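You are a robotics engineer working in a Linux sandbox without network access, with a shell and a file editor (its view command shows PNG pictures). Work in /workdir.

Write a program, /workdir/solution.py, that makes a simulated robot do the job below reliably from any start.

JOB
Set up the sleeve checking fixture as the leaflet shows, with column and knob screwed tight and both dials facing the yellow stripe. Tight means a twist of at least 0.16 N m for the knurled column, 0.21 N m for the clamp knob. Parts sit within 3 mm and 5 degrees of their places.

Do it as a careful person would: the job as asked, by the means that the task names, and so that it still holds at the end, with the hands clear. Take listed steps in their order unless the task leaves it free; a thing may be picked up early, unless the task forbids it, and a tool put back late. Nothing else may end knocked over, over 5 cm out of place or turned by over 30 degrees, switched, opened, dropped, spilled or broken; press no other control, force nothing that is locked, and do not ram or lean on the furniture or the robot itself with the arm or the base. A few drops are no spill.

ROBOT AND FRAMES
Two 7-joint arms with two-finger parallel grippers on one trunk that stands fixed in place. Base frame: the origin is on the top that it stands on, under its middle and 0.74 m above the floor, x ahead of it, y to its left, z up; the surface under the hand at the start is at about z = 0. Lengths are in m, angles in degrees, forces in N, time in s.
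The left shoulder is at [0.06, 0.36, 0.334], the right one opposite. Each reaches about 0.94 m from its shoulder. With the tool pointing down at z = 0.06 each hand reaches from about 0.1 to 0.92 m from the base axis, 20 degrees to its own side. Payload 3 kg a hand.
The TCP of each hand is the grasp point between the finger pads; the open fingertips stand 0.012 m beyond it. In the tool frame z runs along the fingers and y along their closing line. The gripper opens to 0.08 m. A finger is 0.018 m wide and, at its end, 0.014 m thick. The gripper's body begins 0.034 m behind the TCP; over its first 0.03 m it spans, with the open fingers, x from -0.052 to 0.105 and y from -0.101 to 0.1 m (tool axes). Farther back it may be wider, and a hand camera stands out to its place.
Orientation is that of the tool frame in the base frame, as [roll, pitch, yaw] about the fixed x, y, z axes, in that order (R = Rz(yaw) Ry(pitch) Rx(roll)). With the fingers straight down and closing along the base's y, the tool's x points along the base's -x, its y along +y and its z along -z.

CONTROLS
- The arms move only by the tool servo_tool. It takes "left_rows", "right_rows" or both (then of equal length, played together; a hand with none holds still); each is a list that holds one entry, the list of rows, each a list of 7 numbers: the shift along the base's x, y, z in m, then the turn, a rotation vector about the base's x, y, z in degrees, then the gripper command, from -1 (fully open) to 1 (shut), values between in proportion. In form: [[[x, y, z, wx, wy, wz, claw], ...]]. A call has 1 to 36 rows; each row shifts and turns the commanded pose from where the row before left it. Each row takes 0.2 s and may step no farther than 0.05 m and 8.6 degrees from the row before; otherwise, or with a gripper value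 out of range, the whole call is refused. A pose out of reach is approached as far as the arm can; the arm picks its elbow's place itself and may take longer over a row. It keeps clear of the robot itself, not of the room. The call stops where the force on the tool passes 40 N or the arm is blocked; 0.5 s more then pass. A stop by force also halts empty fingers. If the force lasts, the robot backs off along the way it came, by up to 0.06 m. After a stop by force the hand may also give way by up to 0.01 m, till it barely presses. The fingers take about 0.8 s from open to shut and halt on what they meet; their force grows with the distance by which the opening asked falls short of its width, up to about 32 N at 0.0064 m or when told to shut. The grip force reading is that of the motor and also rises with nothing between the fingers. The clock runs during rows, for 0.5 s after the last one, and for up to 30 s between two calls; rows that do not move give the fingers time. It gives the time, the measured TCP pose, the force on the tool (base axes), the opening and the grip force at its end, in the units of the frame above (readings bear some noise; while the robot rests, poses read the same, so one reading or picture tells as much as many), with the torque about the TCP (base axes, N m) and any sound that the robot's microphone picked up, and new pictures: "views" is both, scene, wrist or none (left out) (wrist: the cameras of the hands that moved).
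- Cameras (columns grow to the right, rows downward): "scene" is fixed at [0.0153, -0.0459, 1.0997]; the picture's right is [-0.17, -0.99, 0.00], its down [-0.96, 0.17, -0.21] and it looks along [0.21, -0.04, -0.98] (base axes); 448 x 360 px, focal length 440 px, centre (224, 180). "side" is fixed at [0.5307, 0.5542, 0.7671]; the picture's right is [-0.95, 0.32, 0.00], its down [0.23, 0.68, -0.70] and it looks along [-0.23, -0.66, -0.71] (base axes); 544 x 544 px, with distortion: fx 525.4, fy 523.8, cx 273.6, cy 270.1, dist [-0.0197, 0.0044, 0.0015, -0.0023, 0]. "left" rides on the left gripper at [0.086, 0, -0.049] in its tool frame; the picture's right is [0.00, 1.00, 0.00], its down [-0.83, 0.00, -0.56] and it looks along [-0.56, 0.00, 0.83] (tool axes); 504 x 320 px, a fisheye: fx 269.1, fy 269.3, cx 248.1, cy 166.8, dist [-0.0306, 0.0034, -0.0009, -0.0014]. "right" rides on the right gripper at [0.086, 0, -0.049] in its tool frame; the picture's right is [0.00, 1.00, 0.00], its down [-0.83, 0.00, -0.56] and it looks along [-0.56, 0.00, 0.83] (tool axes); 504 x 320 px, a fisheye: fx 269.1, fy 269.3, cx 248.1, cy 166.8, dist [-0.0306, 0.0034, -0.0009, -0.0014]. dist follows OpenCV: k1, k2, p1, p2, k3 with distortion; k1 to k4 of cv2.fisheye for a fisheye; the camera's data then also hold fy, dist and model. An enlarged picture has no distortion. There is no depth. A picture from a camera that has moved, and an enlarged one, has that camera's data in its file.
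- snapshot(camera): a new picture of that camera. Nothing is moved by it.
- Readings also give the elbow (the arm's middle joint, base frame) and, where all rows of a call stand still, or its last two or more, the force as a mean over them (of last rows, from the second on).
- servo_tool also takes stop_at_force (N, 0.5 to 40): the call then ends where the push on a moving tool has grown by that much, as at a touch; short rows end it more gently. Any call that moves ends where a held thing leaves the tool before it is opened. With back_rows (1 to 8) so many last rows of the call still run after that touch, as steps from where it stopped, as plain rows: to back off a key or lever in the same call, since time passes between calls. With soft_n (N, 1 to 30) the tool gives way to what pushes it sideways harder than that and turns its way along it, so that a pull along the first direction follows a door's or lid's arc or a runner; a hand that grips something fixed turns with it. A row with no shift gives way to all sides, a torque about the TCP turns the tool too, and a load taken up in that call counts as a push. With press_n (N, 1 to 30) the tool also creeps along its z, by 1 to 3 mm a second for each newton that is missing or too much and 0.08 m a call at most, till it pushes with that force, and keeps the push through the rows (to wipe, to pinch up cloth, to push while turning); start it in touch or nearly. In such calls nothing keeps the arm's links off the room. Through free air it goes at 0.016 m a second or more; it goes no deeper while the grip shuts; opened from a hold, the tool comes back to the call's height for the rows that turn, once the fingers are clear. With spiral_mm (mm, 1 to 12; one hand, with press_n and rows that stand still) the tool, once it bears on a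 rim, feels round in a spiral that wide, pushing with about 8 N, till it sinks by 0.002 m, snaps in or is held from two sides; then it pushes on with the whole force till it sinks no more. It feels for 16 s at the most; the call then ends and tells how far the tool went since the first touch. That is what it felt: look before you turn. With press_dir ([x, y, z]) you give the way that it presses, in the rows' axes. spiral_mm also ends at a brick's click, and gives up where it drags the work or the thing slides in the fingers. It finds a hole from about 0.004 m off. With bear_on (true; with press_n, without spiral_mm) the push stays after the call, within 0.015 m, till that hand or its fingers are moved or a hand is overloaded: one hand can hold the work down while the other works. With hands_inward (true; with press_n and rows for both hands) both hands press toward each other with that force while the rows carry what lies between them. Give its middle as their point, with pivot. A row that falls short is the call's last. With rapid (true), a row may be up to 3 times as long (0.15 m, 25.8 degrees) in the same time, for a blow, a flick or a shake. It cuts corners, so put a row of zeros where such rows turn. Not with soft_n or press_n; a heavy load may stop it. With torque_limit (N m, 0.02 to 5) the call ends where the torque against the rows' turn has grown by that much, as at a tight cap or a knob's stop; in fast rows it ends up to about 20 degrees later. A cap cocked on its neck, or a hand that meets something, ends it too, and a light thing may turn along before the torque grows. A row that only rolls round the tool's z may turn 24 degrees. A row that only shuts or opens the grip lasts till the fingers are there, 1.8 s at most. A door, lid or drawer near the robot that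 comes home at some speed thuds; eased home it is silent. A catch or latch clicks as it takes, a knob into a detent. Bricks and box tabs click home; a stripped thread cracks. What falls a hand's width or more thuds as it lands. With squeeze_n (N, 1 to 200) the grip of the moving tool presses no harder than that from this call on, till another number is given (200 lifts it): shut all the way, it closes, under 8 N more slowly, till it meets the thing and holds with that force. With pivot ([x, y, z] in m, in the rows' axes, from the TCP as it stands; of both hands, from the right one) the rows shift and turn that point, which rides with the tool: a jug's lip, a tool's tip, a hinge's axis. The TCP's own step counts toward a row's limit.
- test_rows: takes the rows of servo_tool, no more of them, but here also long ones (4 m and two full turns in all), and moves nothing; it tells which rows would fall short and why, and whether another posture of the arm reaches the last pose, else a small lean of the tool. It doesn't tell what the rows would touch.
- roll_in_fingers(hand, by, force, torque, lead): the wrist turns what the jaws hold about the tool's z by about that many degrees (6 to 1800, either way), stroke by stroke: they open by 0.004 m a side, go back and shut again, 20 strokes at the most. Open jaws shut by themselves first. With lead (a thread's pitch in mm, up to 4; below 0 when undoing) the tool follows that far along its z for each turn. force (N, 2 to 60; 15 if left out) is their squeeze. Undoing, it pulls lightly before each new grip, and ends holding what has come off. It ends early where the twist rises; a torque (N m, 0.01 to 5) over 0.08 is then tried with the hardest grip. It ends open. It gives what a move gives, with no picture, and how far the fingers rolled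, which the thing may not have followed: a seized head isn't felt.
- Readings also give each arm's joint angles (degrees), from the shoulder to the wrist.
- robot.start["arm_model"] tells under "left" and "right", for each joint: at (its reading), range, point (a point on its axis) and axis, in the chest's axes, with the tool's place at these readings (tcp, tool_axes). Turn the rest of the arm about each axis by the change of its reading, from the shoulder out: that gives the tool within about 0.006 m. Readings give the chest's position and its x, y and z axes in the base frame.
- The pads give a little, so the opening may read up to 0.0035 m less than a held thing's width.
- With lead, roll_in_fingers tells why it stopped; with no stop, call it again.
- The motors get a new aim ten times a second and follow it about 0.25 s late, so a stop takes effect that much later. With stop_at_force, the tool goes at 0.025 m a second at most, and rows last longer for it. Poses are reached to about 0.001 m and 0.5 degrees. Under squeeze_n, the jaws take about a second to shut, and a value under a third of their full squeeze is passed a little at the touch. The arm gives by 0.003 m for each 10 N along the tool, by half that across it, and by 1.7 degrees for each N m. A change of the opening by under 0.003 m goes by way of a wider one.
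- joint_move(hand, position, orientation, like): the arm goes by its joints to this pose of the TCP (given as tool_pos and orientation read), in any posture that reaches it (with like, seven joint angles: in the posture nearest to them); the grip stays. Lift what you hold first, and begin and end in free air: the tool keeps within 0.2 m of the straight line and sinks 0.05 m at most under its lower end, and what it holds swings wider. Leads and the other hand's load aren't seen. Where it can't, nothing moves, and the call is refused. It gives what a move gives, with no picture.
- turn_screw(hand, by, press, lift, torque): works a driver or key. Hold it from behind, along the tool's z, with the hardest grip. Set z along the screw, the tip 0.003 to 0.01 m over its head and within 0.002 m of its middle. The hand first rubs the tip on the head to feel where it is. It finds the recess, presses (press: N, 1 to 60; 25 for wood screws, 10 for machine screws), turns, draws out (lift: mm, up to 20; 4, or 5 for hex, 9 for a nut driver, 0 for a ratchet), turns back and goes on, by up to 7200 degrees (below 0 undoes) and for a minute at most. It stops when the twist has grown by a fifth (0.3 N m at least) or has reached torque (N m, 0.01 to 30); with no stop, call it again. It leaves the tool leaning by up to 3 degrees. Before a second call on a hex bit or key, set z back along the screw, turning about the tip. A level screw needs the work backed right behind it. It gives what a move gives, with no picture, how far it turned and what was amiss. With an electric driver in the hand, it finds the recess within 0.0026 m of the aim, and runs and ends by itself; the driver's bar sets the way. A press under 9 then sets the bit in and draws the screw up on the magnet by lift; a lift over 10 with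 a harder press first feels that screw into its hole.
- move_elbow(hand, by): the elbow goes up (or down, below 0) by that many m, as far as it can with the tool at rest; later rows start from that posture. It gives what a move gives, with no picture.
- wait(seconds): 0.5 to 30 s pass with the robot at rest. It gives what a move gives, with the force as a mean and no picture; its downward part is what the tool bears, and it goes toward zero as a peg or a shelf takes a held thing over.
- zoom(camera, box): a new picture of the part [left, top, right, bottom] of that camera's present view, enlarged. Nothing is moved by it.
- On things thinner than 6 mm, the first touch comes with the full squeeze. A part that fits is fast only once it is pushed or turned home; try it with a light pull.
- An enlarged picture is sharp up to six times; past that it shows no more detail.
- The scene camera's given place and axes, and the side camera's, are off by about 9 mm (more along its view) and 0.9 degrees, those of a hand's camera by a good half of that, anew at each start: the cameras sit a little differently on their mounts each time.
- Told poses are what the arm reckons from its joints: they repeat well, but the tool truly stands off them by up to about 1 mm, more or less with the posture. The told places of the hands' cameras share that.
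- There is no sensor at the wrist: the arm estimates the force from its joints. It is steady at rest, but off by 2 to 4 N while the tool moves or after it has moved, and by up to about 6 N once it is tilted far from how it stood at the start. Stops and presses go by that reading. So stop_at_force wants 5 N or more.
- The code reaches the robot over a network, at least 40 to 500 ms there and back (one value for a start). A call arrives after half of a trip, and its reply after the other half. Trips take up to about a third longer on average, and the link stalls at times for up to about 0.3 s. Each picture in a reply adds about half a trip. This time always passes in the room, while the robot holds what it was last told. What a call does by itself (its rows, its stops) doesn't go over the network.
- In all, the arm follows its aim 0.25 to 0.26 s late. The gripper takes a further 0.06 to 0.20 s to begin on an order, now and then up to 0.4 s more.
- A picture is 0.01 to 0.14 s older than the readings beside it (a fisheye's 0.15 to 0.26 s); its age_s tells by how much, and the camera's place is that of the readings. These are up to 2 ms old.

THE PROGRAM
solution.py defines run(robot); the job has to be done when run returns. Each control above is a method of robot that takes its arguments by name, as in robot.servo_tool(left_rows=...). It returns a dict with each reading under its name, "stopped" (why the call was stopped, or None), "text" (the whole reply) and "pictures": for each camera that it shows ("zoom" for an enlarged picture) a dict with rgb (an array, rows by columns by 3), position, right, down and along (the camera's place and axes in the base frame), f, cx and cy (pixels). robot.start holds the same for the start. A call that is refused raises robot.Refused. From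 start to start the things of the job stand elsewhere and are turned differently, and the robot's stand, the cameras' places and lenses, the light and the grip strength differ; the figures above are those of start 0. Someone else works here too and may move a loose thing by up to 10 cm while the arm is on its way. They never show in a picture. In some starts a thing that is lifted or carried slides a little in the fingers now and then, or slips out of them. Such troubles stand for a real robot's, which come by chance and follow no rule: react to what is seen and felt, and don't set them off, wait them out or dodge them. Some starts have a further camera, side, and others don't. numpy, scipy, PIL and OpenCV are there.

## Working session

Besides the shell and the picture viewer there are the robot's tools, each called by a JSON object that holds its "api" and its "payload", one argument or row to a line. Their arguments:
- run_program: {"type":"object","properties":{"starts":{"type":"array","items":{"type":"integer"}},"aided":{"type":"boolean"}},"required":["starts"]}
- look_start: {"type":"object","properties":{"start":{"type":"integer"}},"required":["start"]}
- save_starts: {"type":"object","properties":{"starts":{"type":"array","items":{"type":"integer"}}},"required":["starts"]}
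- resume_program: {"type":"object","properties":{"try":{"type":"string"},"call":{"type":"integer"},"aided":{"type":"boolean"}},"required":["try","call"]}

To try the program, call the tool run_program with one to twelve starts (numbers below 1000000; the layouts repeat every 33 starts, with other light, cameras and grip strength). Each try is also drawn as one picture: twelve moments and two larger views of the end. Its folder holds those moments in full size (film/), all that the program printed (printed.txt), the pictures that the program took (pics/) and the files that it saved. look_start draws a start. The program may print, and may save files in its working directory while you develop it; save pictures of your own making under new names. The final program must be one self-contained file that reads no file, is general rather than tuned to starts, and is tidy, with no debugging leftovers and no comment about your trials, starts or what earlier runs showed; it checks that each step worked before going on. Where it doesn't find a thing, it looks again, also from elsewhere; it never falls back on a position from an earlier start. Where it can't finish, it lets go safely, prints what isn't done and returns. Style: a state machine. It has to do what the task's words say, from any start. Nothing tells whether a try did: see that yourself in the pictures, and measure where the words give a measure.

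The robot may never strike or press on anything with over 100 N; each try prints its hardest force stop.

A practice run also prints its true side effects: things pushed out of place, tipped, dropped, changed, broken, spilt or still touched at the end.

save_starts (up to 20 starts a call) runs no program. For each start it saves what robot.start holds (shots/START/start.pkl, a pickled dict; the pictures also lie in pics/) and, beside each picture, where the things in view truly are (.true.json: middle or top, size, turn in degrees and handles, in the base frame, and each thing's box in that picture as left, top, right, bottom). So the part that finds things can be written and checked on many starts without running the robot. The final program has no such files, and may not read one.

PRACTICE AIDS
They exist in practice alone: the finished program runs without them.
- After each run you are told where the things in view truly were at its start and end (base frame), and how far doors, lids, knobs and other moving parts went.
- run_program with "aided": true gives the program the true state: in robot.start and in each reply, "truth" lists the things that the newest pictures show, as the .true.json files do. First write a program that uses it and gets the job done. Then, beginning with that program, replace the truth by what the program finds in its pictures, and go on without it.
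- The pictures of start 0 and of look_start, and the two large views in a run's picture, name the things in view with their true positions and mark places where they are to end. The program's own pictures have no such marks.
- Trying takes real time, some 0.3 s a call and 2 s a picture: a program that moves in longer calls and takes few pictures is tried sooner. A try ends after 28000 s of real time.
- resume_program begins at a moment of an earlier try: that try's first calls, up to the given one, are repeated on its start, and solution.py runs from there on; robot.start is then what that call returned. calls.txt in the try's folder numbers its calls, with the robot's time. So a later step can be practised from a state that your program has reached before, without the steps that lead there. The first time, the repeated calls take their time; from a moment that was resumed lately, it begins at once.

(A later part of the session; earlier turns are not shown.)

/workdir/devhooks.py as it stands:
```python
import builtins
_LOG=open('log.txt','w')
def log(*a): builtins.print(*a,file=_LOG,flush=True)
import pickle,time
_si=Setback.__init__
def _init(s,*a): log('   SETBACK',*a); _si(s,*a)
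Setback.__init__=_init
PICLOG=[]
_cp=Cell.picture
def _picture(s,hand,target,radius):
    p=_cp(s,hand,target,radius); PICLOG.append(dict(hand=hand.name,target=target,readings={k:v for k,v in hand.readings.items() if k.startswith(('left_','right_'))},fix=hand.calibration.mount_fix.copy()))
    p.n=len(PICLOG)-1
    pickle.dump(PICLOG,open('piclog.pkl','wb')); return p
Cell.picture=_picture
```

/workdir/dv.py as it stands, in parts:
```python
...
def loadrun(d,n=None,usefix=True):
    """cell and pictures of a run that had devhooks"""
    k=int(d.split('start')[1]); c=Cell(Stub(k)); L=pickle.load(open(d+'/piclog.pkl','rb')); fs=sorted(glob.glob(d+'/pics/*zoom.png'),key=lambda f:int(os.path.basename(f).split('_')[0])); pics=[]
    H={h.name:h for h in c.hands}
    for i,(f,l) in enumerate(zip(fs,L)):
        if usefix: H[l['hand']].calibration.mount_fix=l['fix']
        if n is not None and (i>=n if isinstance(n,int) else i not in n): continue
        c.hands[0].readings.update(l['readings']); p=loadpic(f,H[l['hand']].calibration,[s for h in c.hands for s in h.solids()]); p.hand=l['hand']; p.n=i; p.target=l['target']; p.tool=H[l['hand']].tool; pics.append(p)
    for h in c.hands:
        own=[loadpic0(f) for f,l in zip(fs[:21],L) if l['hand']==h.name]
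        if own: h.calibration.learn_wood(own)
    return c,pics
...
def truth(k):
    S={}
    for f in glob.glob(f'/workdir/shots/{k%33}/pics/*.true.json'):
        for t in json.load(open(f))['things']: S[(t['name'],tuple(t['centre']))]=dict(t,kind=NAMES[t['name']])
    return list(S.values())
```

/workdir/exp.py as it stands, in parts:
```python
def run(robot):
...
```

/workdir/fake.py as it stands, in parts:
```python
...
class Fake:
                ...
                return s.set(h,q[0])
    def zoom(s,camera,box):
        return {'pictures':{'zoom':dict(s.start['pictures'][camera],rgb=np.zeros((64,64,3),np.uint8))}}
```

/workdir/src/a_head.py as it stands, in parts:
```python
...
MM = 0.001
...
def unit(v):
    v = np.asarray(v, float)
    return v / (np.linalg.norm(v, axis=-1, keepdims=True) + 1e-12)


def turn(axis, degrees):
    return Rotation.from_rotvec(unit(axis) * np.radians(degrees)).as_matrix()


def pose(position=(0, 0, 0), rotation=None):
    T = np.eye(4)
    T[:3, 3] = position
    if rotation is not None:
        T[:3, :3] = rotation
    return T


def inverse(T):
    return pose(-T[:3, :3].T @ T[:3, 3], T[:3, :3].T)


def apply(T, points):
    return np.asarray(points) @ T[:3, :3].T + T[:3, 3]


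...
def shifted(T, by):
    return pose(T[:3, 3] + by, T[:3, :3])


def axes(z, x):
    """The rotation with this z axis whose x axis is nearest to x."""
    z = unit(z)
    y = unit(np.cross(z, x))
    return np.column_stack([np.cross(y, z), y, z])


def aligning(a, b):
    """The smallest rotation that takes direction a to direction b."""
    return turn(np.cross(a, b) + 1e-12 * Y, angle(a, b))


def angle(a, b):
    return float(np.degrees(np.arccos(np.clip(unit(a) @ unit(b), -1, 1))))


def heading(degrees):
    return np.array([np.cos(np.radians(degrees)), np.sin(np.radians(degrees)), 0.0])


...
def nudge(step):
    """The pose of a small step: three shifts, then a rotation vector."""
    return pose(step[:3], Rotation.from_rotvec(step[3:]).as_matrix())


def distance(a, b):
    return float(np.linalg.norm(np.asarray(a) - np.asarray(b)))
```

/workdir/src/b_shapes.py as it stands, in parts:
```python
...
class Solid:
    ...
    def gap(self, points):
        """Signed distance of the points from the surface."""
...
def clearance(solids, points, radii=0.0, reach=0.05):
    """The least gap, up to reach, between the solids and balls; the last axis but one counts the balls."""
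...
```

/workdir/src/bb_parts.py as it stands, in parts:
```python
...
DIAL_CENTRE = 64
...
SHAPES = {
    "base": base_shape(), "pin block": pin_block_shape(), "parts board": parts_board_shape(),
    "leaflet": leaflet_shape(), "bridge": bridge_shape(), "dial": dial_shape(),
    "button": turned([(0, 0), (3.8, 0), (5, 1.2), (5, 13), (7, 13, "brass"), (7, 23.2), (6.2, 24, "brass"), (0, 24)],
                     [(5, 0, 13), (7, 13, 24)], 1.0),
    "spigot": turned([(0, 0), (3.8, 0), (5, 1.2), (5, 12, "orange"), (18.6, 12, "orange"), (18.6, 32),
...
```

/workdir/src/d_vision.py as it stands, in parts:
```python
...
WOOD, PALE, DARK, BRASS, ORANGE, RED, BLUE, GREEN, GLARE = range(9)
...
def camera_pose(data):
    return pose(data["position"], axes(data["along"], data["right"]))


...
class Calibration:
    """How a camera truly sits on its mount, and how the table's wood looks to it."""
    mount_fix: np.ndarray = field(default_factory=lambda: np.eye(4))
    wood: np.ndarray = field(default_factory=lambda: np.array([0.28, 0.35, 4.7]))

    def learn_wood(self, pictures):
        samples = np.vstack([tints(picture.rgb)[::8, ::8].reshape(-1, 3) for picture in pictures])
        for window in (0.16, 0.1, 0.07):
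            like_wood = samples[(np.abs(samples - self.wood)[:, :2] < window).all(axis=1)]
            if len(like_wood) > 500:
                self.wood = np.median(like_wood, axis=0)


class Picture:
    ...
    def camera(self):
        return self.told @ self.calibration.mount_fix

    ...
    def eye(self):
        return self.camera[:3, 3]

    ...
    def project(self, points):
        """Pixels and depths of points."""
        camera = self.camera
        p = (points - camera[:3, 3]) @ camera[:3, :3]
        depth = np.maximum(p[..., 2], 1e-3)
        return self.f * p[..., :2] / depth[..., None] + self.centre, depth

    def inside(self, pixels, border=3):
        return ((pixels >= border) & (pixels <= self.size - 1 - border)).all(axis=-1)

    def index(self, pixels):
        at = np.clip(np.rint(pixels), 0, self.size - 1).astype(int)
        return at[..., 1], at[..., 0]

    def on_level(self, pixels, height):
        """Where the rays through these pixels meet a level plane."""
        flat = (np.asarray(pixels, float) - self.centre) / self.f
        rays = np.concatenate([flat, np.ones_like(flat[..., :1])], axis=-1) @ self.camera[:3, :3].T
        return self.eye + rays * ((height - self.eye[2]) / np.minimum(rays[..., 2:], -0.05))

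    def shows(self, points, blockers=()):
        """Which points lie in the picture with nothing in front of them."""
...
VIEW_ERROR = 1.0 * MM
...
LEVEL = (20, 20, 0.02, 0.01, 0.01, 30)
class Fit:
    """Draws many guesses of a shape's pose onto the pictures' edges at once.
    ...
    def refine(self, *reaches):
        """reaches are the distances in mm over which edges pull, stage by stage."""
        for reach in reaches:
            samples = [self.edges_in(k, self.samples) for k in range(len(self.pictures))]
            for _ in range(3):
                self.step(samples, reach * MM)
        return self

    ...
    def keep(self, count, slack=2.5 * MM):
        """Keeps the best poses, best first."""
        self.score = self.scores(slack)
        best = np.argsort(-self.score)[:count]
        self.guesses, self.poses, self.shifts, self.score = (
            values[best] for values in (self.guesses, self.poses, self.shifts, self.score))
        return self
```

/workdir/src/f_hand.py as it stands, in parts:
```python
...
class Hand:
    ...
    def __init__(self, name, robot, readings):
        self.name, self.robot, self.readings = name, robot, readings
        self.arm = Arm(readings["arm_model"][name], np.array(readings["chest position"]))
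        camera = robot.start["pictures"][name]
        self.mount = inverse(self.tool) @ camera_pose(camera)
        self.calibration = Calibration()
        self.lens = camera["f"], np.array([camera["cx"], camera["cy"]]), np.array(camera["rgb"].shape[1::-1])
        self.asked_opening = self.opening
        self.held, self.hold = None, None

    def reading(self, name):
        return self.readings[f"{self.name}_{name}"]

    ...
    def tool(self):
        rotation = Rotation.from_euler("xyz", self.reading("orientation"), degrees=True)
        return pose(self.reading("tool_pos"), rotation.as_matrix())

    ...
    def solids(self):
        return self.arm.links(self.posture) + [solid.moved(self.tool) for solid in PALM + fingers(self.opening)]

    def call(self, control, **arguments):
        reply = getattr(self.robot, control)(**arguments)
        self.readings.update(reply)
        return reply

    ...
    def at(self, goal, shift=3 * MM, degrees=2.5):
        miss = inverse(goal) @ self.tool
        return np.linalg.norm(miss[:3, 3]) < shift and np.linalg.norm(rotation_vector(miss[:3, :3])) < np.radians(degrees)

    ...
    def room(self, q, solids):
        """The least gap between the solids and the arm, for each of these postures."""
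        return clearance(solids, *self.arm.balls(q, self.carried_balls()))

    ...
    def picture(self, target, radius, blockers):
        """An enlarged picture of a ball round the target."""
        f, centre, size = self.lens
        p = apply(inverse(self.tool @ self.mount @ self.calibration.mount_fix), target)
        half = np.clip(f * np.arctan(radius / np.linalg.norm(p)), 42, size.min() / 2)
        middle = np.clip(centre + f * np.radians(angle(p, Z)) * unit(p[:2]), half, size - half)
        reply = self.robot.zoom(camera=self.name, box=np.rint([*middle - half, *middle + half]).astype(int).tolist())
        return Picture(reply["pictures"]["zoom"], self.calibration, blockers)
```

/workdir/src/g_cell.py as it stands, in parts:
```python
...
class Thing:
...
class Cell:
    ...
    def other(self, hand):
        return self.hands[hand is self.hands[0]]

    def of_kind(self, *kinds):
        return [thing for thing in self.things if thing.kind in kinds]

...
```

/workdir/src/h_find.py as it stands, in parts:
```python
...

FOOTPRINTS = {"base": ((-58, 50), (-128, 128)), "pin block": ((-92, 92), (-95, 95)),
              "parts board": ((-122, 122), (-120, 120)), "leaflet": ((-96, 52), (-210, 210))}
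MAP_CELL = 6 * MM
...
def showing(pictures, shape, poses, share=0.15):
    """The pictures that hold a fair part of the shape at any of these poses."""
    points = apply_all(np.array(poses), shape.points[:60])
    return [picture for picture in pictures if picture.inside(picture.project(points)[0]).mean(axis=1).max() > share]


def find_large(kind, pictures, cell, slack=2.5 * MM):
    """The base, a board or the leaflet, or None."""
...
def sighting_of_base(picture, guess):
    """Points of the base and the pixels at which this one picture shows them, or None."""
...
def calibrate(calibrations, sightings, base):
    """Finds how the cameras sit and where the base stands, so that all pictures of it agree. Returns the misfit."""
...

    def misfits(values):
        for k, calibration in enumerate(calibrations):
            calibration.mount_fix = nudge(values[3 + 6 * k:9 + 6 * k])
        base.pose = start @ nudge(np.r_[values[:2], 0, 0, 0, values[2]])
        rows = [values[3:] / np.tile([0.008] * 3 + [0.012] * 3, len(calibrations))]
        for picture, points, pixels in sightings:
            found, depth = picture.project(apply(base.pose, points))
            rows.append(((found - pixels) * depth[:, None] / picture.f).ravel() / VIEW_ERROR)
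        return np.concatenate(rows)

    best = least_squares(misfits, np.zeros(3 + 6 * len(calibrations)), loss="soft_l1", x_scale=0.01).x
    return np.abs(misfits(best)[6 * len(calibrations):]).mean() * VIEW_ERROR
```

```bash
cd /workdir
python3 - <<'E'
s=open('src/d_vision.py').read()
s=s.replace('''    """How a camera truly sits on its mount, and how the table's wood looks to it."""
''','''    """How a camera truly sits on its mount, how far its arm stands off its readings, and how wood looks to it."""
''').replace('''    wood: np.ndarray''','''    offset: np.ndarray = field(default_factory=lambda: np.zeros(3))
    wood: np.ndarray''').replace("return self.told @ self.calibration.mount_fix","return shifted(self.told @ self.calibration.mount_fix, self.calibration.offset)")
open('src/d_vision.py','w').write(s)
s=open('src/f_hand.py').read()
s=s.replace('''        self.mount = inverse(self.tool) @ camera_pose(camera)
        self.calibration = Calibration()
''','''        self.calibration = Calibration()
        self.mount = inverse(self.tool) @ camera_pose(camera)
''').replace('pose(self.reading("tool_pos"), rotation','pose(self.reading("tool_pos") + self.calibration.offset, rotation')
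s=s.replace('''        """An enlarged picture of a ball round the target."""
''','''        """An enlarged picture of a ball round the target, once the arm has come to rest."""
        self.call("wait", seconds=0.5)
''')
open('src/f_hand.py','w').write(s)
s=open('src/h_find.py').read()
a=s.index('    def misfits')
s=s[:a]+'''    def misfits(values):
        base.pose = start @ nudge(np.r_[values[:2], 0, 0, 0, values[2]])
        rows = []
        for calibration, own in zip(calibrations, values[3:].reshape(-1, 9)):
            calibration.mount_fix, calibration.offset = nudge(own[:6]), own[6:]
            rows.append(own / np.repeat([0.008, 0.012, 0.0005], 3))
        for picture, points, pixels in sightings:
            found, depth = picture.project(apply(base.pose, points))
            rows.append(((found - pixels) * depth[:, None] / picture.f).ravel() / VIEW_ERROR)
        return np.concatenate(rows)

    best = least_squares(misfits, np.zeros(3 + 9 * len(calibrations)), loss="soft_l1", x_scale=0.01).x
    return np.abs(misfits(best)[9 * len(calibrations):]).mean() * VIEW_ERROR


# ---------------------------------------------------------------- finding the loose parts

COUNTS = {"bridge": 1, "spigot": 1, "knob": 1, "sleeve": 1, "column": 1, "pillar": 1, "dial": 2, "bush": 2, "button": 3,
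          "washer": 1}
PIN_LENGTHS = {"button": 13, "spigot": 12, "pillar": 12, "bush": 11}
GOOD_FIT = 0.45


def leanings(*rings):
    """Rotations that lean z by each (degrees, count) ring's angle, in count directions."""
    return np.array([turn(heading(360 * k / count), degrees) for degrees, count in rings for k in range(count)])


ANY_WAY = leanings((0, 1), (30, 6), (60, 8), (90, 16), (180, 1))
FACE_UP = turn(Y, 90)

# Patches of colour that betray a part: kind, classes, least and greatest half width in mm, height of their middle
BLOBS = [("button", [BRASS, GLARE], 3.5, 12, 19), ("bush", [BRASS, GLARE], 3.5, 14, 15), ("spigot", [ORANGE], 6, 26, 24),
         ("knob", [RED], 6, 24, 12), ("column", [DARK], 6, 16, 30), ("column", [DARK, PALE, GLARE], 9, 16, 30),
         ("pillar", [DARK, PALE, GLARE], 5, 12, 42)]

# Round rims that betray a part: kind, radius, the rim's pose on the part, the ways in which it may lean
RIMS = [("sleeve", 28, pose(30 * MM * Z), leanings((0, 1), (30, 6), (80, 12))),
        ("washer", 13, pose(8 * MM * Z), leanings((0, 1), (33, 8))),
        ("column", 13, pose(60 * MM * Z), leanings((0, 1))),
        ("pillar", 10, pose(72 * MM * Z), leanings((0, 1))),
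        ("dial", 21.5, pose(DIAL_CENTRE * MM * Z - 9 * MM * X, FACE_UP.T), leanings((0, 1), (28, 8), (52, 12)))]


def ground_under(point, cell):
    """The height of the table, board or base under a point."""
    tops = [solid.pose[2, 3] + solid.half[2] for thing in cell.of_kind("base", "pin block", "parts board")
            for solid in thing.solids() if solid.gap(np.r_[point[:2], solid.pose[2, 3]]) < 0]
    return max(tops, default=0.0)


def resting(shape, rotation, anchor, picture, pixel, cell):
    """The pose in which the shape, so turned, rests with its anchor point seen at the pixel."""
    rise = -((shape.skin - anchor) @ rotation[2]).min()
    ground = ground_under(picture.on_level(pixel, rise + 0.01), cell)
    return pose(picture.on_level(pixel, rise + ground) - rotation @ anchor, rotation)


def peaks(values, apart, least):
    """Pixels of the local maxima of a map, highest first."""
    apart = int(apart) | 1
    tops = np.argwhere((values >= cv2.dilate(values, np.ones((apart, apart), np.uint8))) & (values > least))
    return tops[np.argsort(-values[tuple(tops.T)])][:, ::-1]


def millimetre(picture):
    """About how many pixels a millimetre on the table spans."""
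    return MM * picture.f / distance(picture.on_level(picture.size / 2, 0.015), picture.eye)


def blob_sites(picture, classes, least, most):
    scale = millimetre(picture)
    mask = np.isin(picture.colours, classes).astype(np.uint8)
    outlines = cv2.findContours(mask, cv2.RETR_CCOMP, cv2.CHAIN_APPROX_SIMPLE)[0]
    for outline in outlines:
        if cv2.contourArea(outline) < np.pi * (6 * scale) ** 2:
            cv2.drawContours(mask, [outline], -1, 1, cv2.FILLED)
    width = cv2.GaussianBlur(cv2.distanceTransform(np.pad(mask, 1), cv2.DIST_L2, 5)[1:-1, 1:-1], (0, 0), scale) / scale
    return [pixel for pixel in peaks(width, 12 * scale, least * 0.8) if width[pixel[1], pixel[0]] < most]


def rim_sites(picture, radius, height, rotations, free):
    """Pixels at which circles of this radius have their middle, each with the way that it leans."""
    scale = millimetre(picture) / 2
    points = picture.on_level(picture.edges[free], height)
    along = picture.on_level((picture.edges + picture.edge_normals[:, ::-1] * [-1, 1])[free], height) - points
    planes = unit(np.cross(points - picture.eye, along))
    size = picture.size // 2
    votes = np.zeros((len(rotations), size[1], size[0]), np.float32)
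    for layer, rotation in zip(votes, rotations):
        inward = radius * MM * unit(planes - np.outer(planes @ rotation[:, 2], rotation[:, 2]))
        pixels = picture.project(np.vstack([points + inward, points - inward]))[0]
        pixels = np.rint(pixels[picture.inside(pixels)] / 2).astype(int)
        np.add.at(layer, (pixels[:, 1], pixels[:, 0]), 1)
        blur = (0.6 + 0.04 * radius) * scale
        layer[:] = cv2.GaussianBlur(layer, (0, 0), blur) * blur ** 2 / (2 * radius * scale)
    best = votes.max(axis=0)
    return [(2 * pixel, rotations[np.argsort(-votes[:, pixel[1], pixel[0]])[:3]])
            for pixel in peaks(best, 1.2 * radius * scale, 0.2)[:5]]


def bridge_guesses(picture, cell):
    count, labels, stats, _ = cv2.connectedComponentsWithStats((picture.colours == BLUE).astype(np.uint8))
    for label in np.flatnonzero(stats[:, cv2.CC_STAT_AREA] > 250 * millimetre(picture) ** 2)[1:]:
        points = picture.on_level(np.argwhere(labels == label)[::7, ::-1], 0.018)
        points = points[picture.shows(points, [solid for thing in cell.of_kind("leaflet") for solid in thing.solids()])]
        if len(points) > 30:
            middle = points.mean(axis=0)
            along = np.linalg.svd(points - middle, full_matrices=False)[2][0]
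            reach = (points - middle) @ along
            yield middle, [pose(middle + along * (end - 0.092 * np.sign(end)), axes(Z, np.cross(along, Z)) @ lean)
                           @ pose(-6 * MM * Z) for end in (reach.min(), reach.max())
                           for lean in (np.eye(3), turn(X, 15), turn(X, -15), turn(Y, 25), turn(Y, -25), turn(Y, 90))]


def sites(kind, picture, cell):
    """Places in a picture that may show a part of this kind, each with guesses of its pose."""
    shape = SHAPES[kind]
    taken = cell.fixed + [solid for thing in cell.things if thing.kind not in ("base", "pin block", "parts board")
                          for solid in thing.solids()]
    if kind == "bridge":
        yield from bridge_guesses(picture, cell)
    for _, classes, least, most, height in (blob for blob in BLOBS if blob[0] == kind):
        for pixel in blob_sites(picture, classes, least, most):
            place = picture.on_level(pixel, 0.025)
            if picture.shows(place[None], taken)[0]:
                yield place, [resting(shape, R, height * MM * Z, picture, pixel, cell) for R in ANY_WAY]
    for _, radius, rim, rotations in (rim for rim in RIMS if rim[0] == kind):
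        height = 0.008 + (0.018 if kind == "dial" else rim[2, 3])
        free = picture.shows(picture.on_level(picture.edges, 0.004), taken)
        for pixel, leans in rim_sites(picture, radius, height, rotations, free):
            guesses = [resting(shape, R @ rim[:3, :3].T, rim[:3, 3], picture, pixel, cell) for R in leans]
            yield picture.on_level(pixel, height), guesses + [T @ flipped(kind) for T in guesses]


def about_dial(axis, degrees):
    return pose(DIAL_CENTRE * MM * Z, turn(axis, degrees)) @ pose(-DIAL_CENTRE * MM * Z)


def flipped(kind):
    """The turn that puts a part the other way up in the same room."""
    middle = SHAPES[kind].middle
    return about_dial(Z, 180) if kind == "dial" else pose(middle, turn(X, 180)) @ pose(-middle)


def best_fit(kind, guesses, pictures, blockers):
    """The pose, near one of the guesses, that suits the pictures best, and its score."""
    shape = SHAPES[kind]
    pictures = showing(pictures, shape, guesses)[-4:]
    fit = Fit(shape, guesses, pictures, blockers, samples=60).refine(4, 2).keep(4)
    if kind == "dial" and fit.score[0] > 0.15:
        spins = [T @ about_dial(X, degrees) for T in fit.poses[:2] for degrees in range(0, 360, 12)]
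        fit = Fit(shape, spins, pictures, blockers).refine(2).keep(4)
    if fit.score[0] > 0.15:
        fit.samples = 200
        fit.refine(1.5, 0.7).keep(1)
    return fit.poses[0], fit.score[0]


def settled(thing, pictures, cell):
    """A pose that stands flat on what is under it, if the pictures bear that out; else the pose as it is."""
    shape, T = thing.shape, thing.pose
    up = min(((X, -X) if thing.kind == "dial" else (Z, -Z)), key=lambda axis: angle(T[:3, :3] @ axis, Z))
    if angle(T[:3, :3] @ up, Z) > 14:
        return T
    rotation = aligning(T[:3, :3] @ up, Z) @ T[:3, :3]
    ground = ground_under(thing.middle, cell)
    height = -((shape.skin - shape.middle) @ rotation[2]).min()
    levels = {0.0, ground, ground - PIN_LENGTHS.get(thing.kind, 0) * MM}
    guesses = [pose(np.r_[thing.middle[:2], level + height] - rotation @ shape.middle, rotation)
               for level in levels if abs(level + height - thing.middle[2]) < 7 * MM and level >= 0]
    if not guesses:
        return T
    pictures, blockers = showing(pictures, shape, guesses)[-4:], cell.solids(but=[thing])
    flat = Fit(shape, guesses, pictures, blockers, LEVEL, samples=200).refine(2, 1, 0.5).keep(1)
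    loose = Fit(shape, [T], pictures, blockers, samples=200).refine(1, 0.5).keep(1)
    return flat.poses[0] if flat.score[0] > 0.93 * loose.score[0] - 0.01 else T


def overlaps(thing, cell):
    others = [solid for other in cell.things if other.kind in COUNTS and other is not thing for solid in other.solids()]
    points = apply(thing.pose, thing.shape.skin)[:, None]
    return (clearance(others, points) < -2 * MM).mean() > 0.06 or any(
        solid.gap(other.middle) < -2 * MM for other in cell.things if other.kind in COUNTS and other is not thing
        for solid in thing.solids())


def missing_kinds(cell):
    return [kind for kind, count in COUNTS.items() if len(cell.of_kind(kind)) < count]


def find_parts(pictures, cell):
    """Adds the missing parts that the pictures show to the cell, the clearest first; returns them."""
    candidates = []
    for kind in missing_kinds(cell):
        tried = []
        for picture in pictures:
            for place, guesses in sites(kind, picture, cell):
                if all(distance(place, other) > (0.004 if score < GOOD_FIT else 0.012) for other, score in tried):
                    T, score = best_fit(kind, guesses, pictures, cell.solids())
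                    tried.append((place, score))
                    candidates.append((score, Thing(kind, T)))
    found = []
    for score, thing in sorted(candidates, key=lambda candidate: -candidate[0]):
        if score > GOOD_FIT and thing.kind in missing_kinds(cell) and not overlaps(thing, cell):
            thing.pose = settled(thing, pictures, cell)
            cell.things.append(thing)
            found.append(thing)
    return found
'''
open('src/h_find.py','w').write(s)
s=open('dv.py').read()
s=s.replace("if usefix: H[l['hand']].calibration.mount_fix=l['fix']","if usefix: H[l['hand']].calibration.mount_fix=l['fix']; H[l['hand']].calibration.offset=l.get('offset',np.zeros(3))")
s+='''
def tilt(t): return angle(t.pose[:3,2],Z)
def report(c,k):
    tr=truth(k); bad=0
    for t in tr:
        if t['kind'] not in COUNTS: continue
        m=[(distance(x.middle,t['centre']),x) for x in c.of_kind(t['kind'])]
        d,x=min(m,key=lambda v:v[0]) if m else (9,None)
        if d>0.004 or abs(tilt(x)-t['tilt'])>6 and abs(180-tilt(x)-t['tilt'])>6 or (tilt(x)>150 and t['kind'] not in('bridge','washer')): print('   ',t['kind'],t['centre'],t['tilt'],'MISSING' if d>0.03 else f'err {((x.middle-t["centre"])*1e3).round(1)} tilt {tilt(x):.0f}')
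    for x in c.things:
        if x.kind in COUNTS and not any(t['kind']==x.kind and distance(x.middle,t['centre'])<0.03 for t in tr): print('    FALSE',x.kind,x.middle.round(3))
'''
open('dv.py','w').write(s)
s=open('devhooks.py').read()
s=s.replace("fix=hand.calibration.mount_fix.copy()","fix=hand.calibration.mount_fix.copy(),offset=hand.calibration.offset.copy()")
open('devhooks.py','w').write(s)
s=open('fake.py').read()
s=s.replace("    def zoom","    def wait(s,seconds): return dict(s.r)\n    def zoom")
open('fake.py','w').write(s)
E
cat > t2.py <<'E'
from dv import *
import cProfile,pstats
def go(d):
    k=int(d.split('start')[1]); c,P=loadrun(d); t=time.time()
    base=find_large('base',P[:21],c,20*MM); c.things.append(base)
    S=[(p,*s) for p in (P[22::2] or showing(P,base.shape,[base.pose],0.5)) for s in [sighting_of_base(p,base.pose)] if s]
    e=calibrate([h.calibration for h in c.hands],S,base); P=P[:21]
    print(k,len(S),round(e*1e3,2),[(h.calibration.offset*1e3).round(1) for h in c.hands],round(time.time()-t))
    for kind in ('parts board','pin block','leaflet'):
        x=find_large(kind,P,c,5*MM)
        if x: c.things.append(x)
        else: print('no',kind)
    t=time.time(); find_parts(P,c); print('  time',round(time.time()-t,1)); report(c,k)
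if len(sys.argv)>1:
    cProfile.run('go("runs/015_start0")','tmp/prof'); pstats.Stats('tmp/prof').sort_stats('cumtime').print_stats(22)
else:
  for d in sorted(glob.glob('runs/01[35]_start*')): go(d)
E
python3 t2.py
```

```text
17 2 0.05 [array([0., 0., 0.]), array([-0., -0., -0.])] 3
  time 47.6
    button [0.136, -0.028, 0.012] 0 MISSING
    button [0.461, 0.057, 0.007] 90 MISSING
    button [0.557, 0.182, 0.012] 0 MISSING
    spigot [0.48, 0.182, 0.017] 0 MISSING
    pillar [0.345, 0.2, 0.05] 0 MISSING
    bush [0.222, -0.058, 0.01] 0 MISSING
    dial [0.353, -0.265, 0.014] 91 err [-2.  -0.1 -5. ] tilt 90
    bush [0.148, 0.116, 0.01] 0 MISSING
    column [0.412, -0.596, 0.013] 90 MISSING
    FALSE pillar [-0.059 -0.648  0.041]
    FALSE column [ 0.725 -0.455  0.033]
    FALSE button [ 0.296 -0.107  0.03 ]
    FALSE button [ 0.296 -0.079  0.028]
    FALSE bush [ 0.136 -0.024  0.013]
    FALSE button [ 0.296 -0.125  0.03 ]
18 2 0.07 [array([-0.,  0.,  0.]), array([-0.,  0., -0.])] 3
  time 63.6
    button [0.215, 0.033, 0.012] 0 err [ 0.2  5.2 -2. ] tilt 4
    button [0.544, 0.352, 0.012] 0 MISSING
    button [0.454, 0.116, 0.012] 0 err [ 1.5  6.4 -0. ] tilt 0
    spigot [0.234, 0.196, 0.017] 0 err [ 0.2  6.4 -0. ] tilt 0
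    pillar [0.358, 0.409, 0.05] 0 MISSING
    sleeve [0.081, -0.093, 0.015] 0 err [-0.1  4.5 -0. ] tilt 0
    bridge [0.214, -0.311, 0.011] 22 err [1.7 2.7 3.3] tilt 19
    washer [0.424, -0.388, 0.004] 0 MISSING
    bush [0.151, 0.283, 0.01] 0 err [ 0.1  6.4 -0. ] tilt 0
    dial [0.368, -0.035, 0.031] 90 MISSING
    bush [0.426, 0.041, 0.01] 0 err [ 1.5  5.8 -0. ] tilt 0
    dial [0.44, -0.071, 0.009] 90 MISSING
    column [0.333, -0.188, 0.053] 0 MISSING
    knob [0.517, -0.242, 0.01] 0 err [-1.5  3.   5.9] tilt 1
    FALSE washer [0.417 0.321 0.021]
    FALSE dial [0.355 0.33  0.037]
    FALSE pillar [ 0.719 -0.436  0.041]
    FALSE column [ 0.726 -0.253  0.033]
    FALSE button [0.287 0.129 0.025]
26 2 0.11 [array([0., 0., 0.]), array([-0., -0.,  0.])] 3
no parts board
no pin block
no leaflet
  time 6.1
    button [0.379, 0.016, 0.012] 0 MISSING
    button [0.349, -0.137, 0.012] 0 MISSING
    button [0.381, -0.119, 0.012] 0 MISSING
    spigot [0.105, 0.035, 0.017] 0 MISSING
    pillar [0.293, 0.199, 0.05] 0 MISSING
    sleeve [0.412, -0.57, 0.02] 10 MISSING
    bridge [0.206, -0.073, 0.006] 0 MISSING
    washer [0.407, -0.178, 0.004] 0 MISSING
    bush [0.55, 0.143, 0.01] 0 MISSING
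    dial [0.187, -0.233, 0.009] 90 MISSING
    bush [0.41, 0.222, 0.01] 0 MISSING
    dial [0.251, -0.519, 0.017] 90 MISSING
    column [0.285, -0.294, 0.045] 0 MISSING
    knob [0.345, -0.311, 0.015] 22 MISSING
5 1 0.03 [array([ 0., -0., -0.]), array([0., 0., 0.])] 2
  time 61.4
    button [0.179, 0.507, 0.012] 0 err [  3.7  -2.1 -12. ] tilt 13
    button [0.191, 0.401, 0.012] 0 MISSING
    button [0.497, 0.576, 0.012] 0 err [-0.4  1.5  3.3] tilt 9
    spigot [0.467, 0.392, 0.017] 0 err [-2.6  0.2  4.8] tilt 2
    pillar [0.345, 0.5, 0.05] 0 MISSING
    bridge [0.269, -0.311, 0.011] 3 err [ 0.7 -4.4 -5. ] tilt 0
    washer [0.426, -0.288, 0.01] 32 MISSING
    bush [0.385, 0.287, 0.016] 0 MISSING
    dial [0.233, -0.132, 0.017] 90 err [ 0.7 -3.7 -8. ] tilt 90
    bush [0.392, 0.635, 0.01] 0 err [-0.5  4.2  3.1] tilt 22
    dial [0.152, -0.186, 0.009] 90 MISSING
    column [0.22, 0.196, 0.045] 0 err [ 4.8 -0.2 -0.5] tilt 0
    knob [0.462, 0.099, 0.01] 0 err [ 5.2 -2.3 -0.5] tilt 180
    FALSE washer [0.406 0.41  0.022]
    FALSE pillar [ 0.721 -0.236  0.041]
    FALSE bush [0.291 0.147 0.031]
    FALSE button [0.305 0.223 0.03 ]
    FALSE dial [0.344 0.383 0.027]
0 12 0.23 [array([-0.3, -0.6, -0.1]), array([ 0.3,  0.6, -0.2])] 3
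  time 74.1
    pillar [0.308, 0.283, 0.05] 0 MISSING
    washer [0.453, -0.473, 0.012] 0 MISSING
    dial [0.196, -0.144, 0.009] 90 MISSING
    dial [0.405, -0.554, 0.009] 90 MISSING
    knob [0.565, -0.294, 0.01] 0 err [ 0.7 -0.5  6.1] tilt 10
    FALSE washer [0.369 0.266 0.022]
    FALSE pillar [0.355 0.193 0.069]
    FALSE dial [0.314 0.183 0.027]
    FALSE dial [ 0.362 -0.442  0.004]
26 12 0.26 [array([0. , 0.9, 0.1]), array([-0. , -0.9, -0.5])] 3
no parts board
no pin block
no leaflet
  time 4.7
    button [0.379, 0.016, 0.012] 0 MISSING
    button [0.349, -0.137, 0.012] 0 MISSING
    button [0.381, -0.119, 0.012] 0 MISSING
    spigot [0.105, 0.035, 0.017] 0 MISSING
    pillar [0.293, 0.199, 0.05] 0 MISSING
    sleeve [0.412, -0.57, 0.02] 10 MISSING
    bridge [0.206, -0.073, 0.006] 0 MISSING
    washer [0.407, -0.178, 0.004] 0 MISSING
    bush [0.55, 0.143, 0.01] 0 MISSING
    dial [0.187, -0.233, 0.009] 90 MISSING
    bush [0.41, 0.222, 0.01] 0 MISSING
    dial [0.251, -0.519, 0.017] 90 MISSING
    column [0.285, -0.294, 0.045] 0 MISSING
    knob [0.345, -0.311, 0.015] 22 MISSING
```

```bash
cd /workdir && ls && wc -l src/*.py *.py
```

```text
devhooks.py
devlib.py
dv.py
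exp.py
fake.py
mont.py
old
pics
runs
shots
solution.py
src
start0
t1.py
t2.py
t3.py
tmp
    81 src/a_head.py
   192 src/b_shapes.py
    97 src/bb_parts.py
   117 src/c_arm.py
   272 src/d_vision.py
   146 src/f_hand.py
   135 src/g_cell.py
   288 src/h_find.py
    14 devhooks.py
   113 devlib.py
    56 dv.py
    21 exp.py
    23 fake.py
    15 mont.py
  1164 solution.py
    20 t1.py
    17 t2.py
    17 t3.py
  2788 total
```

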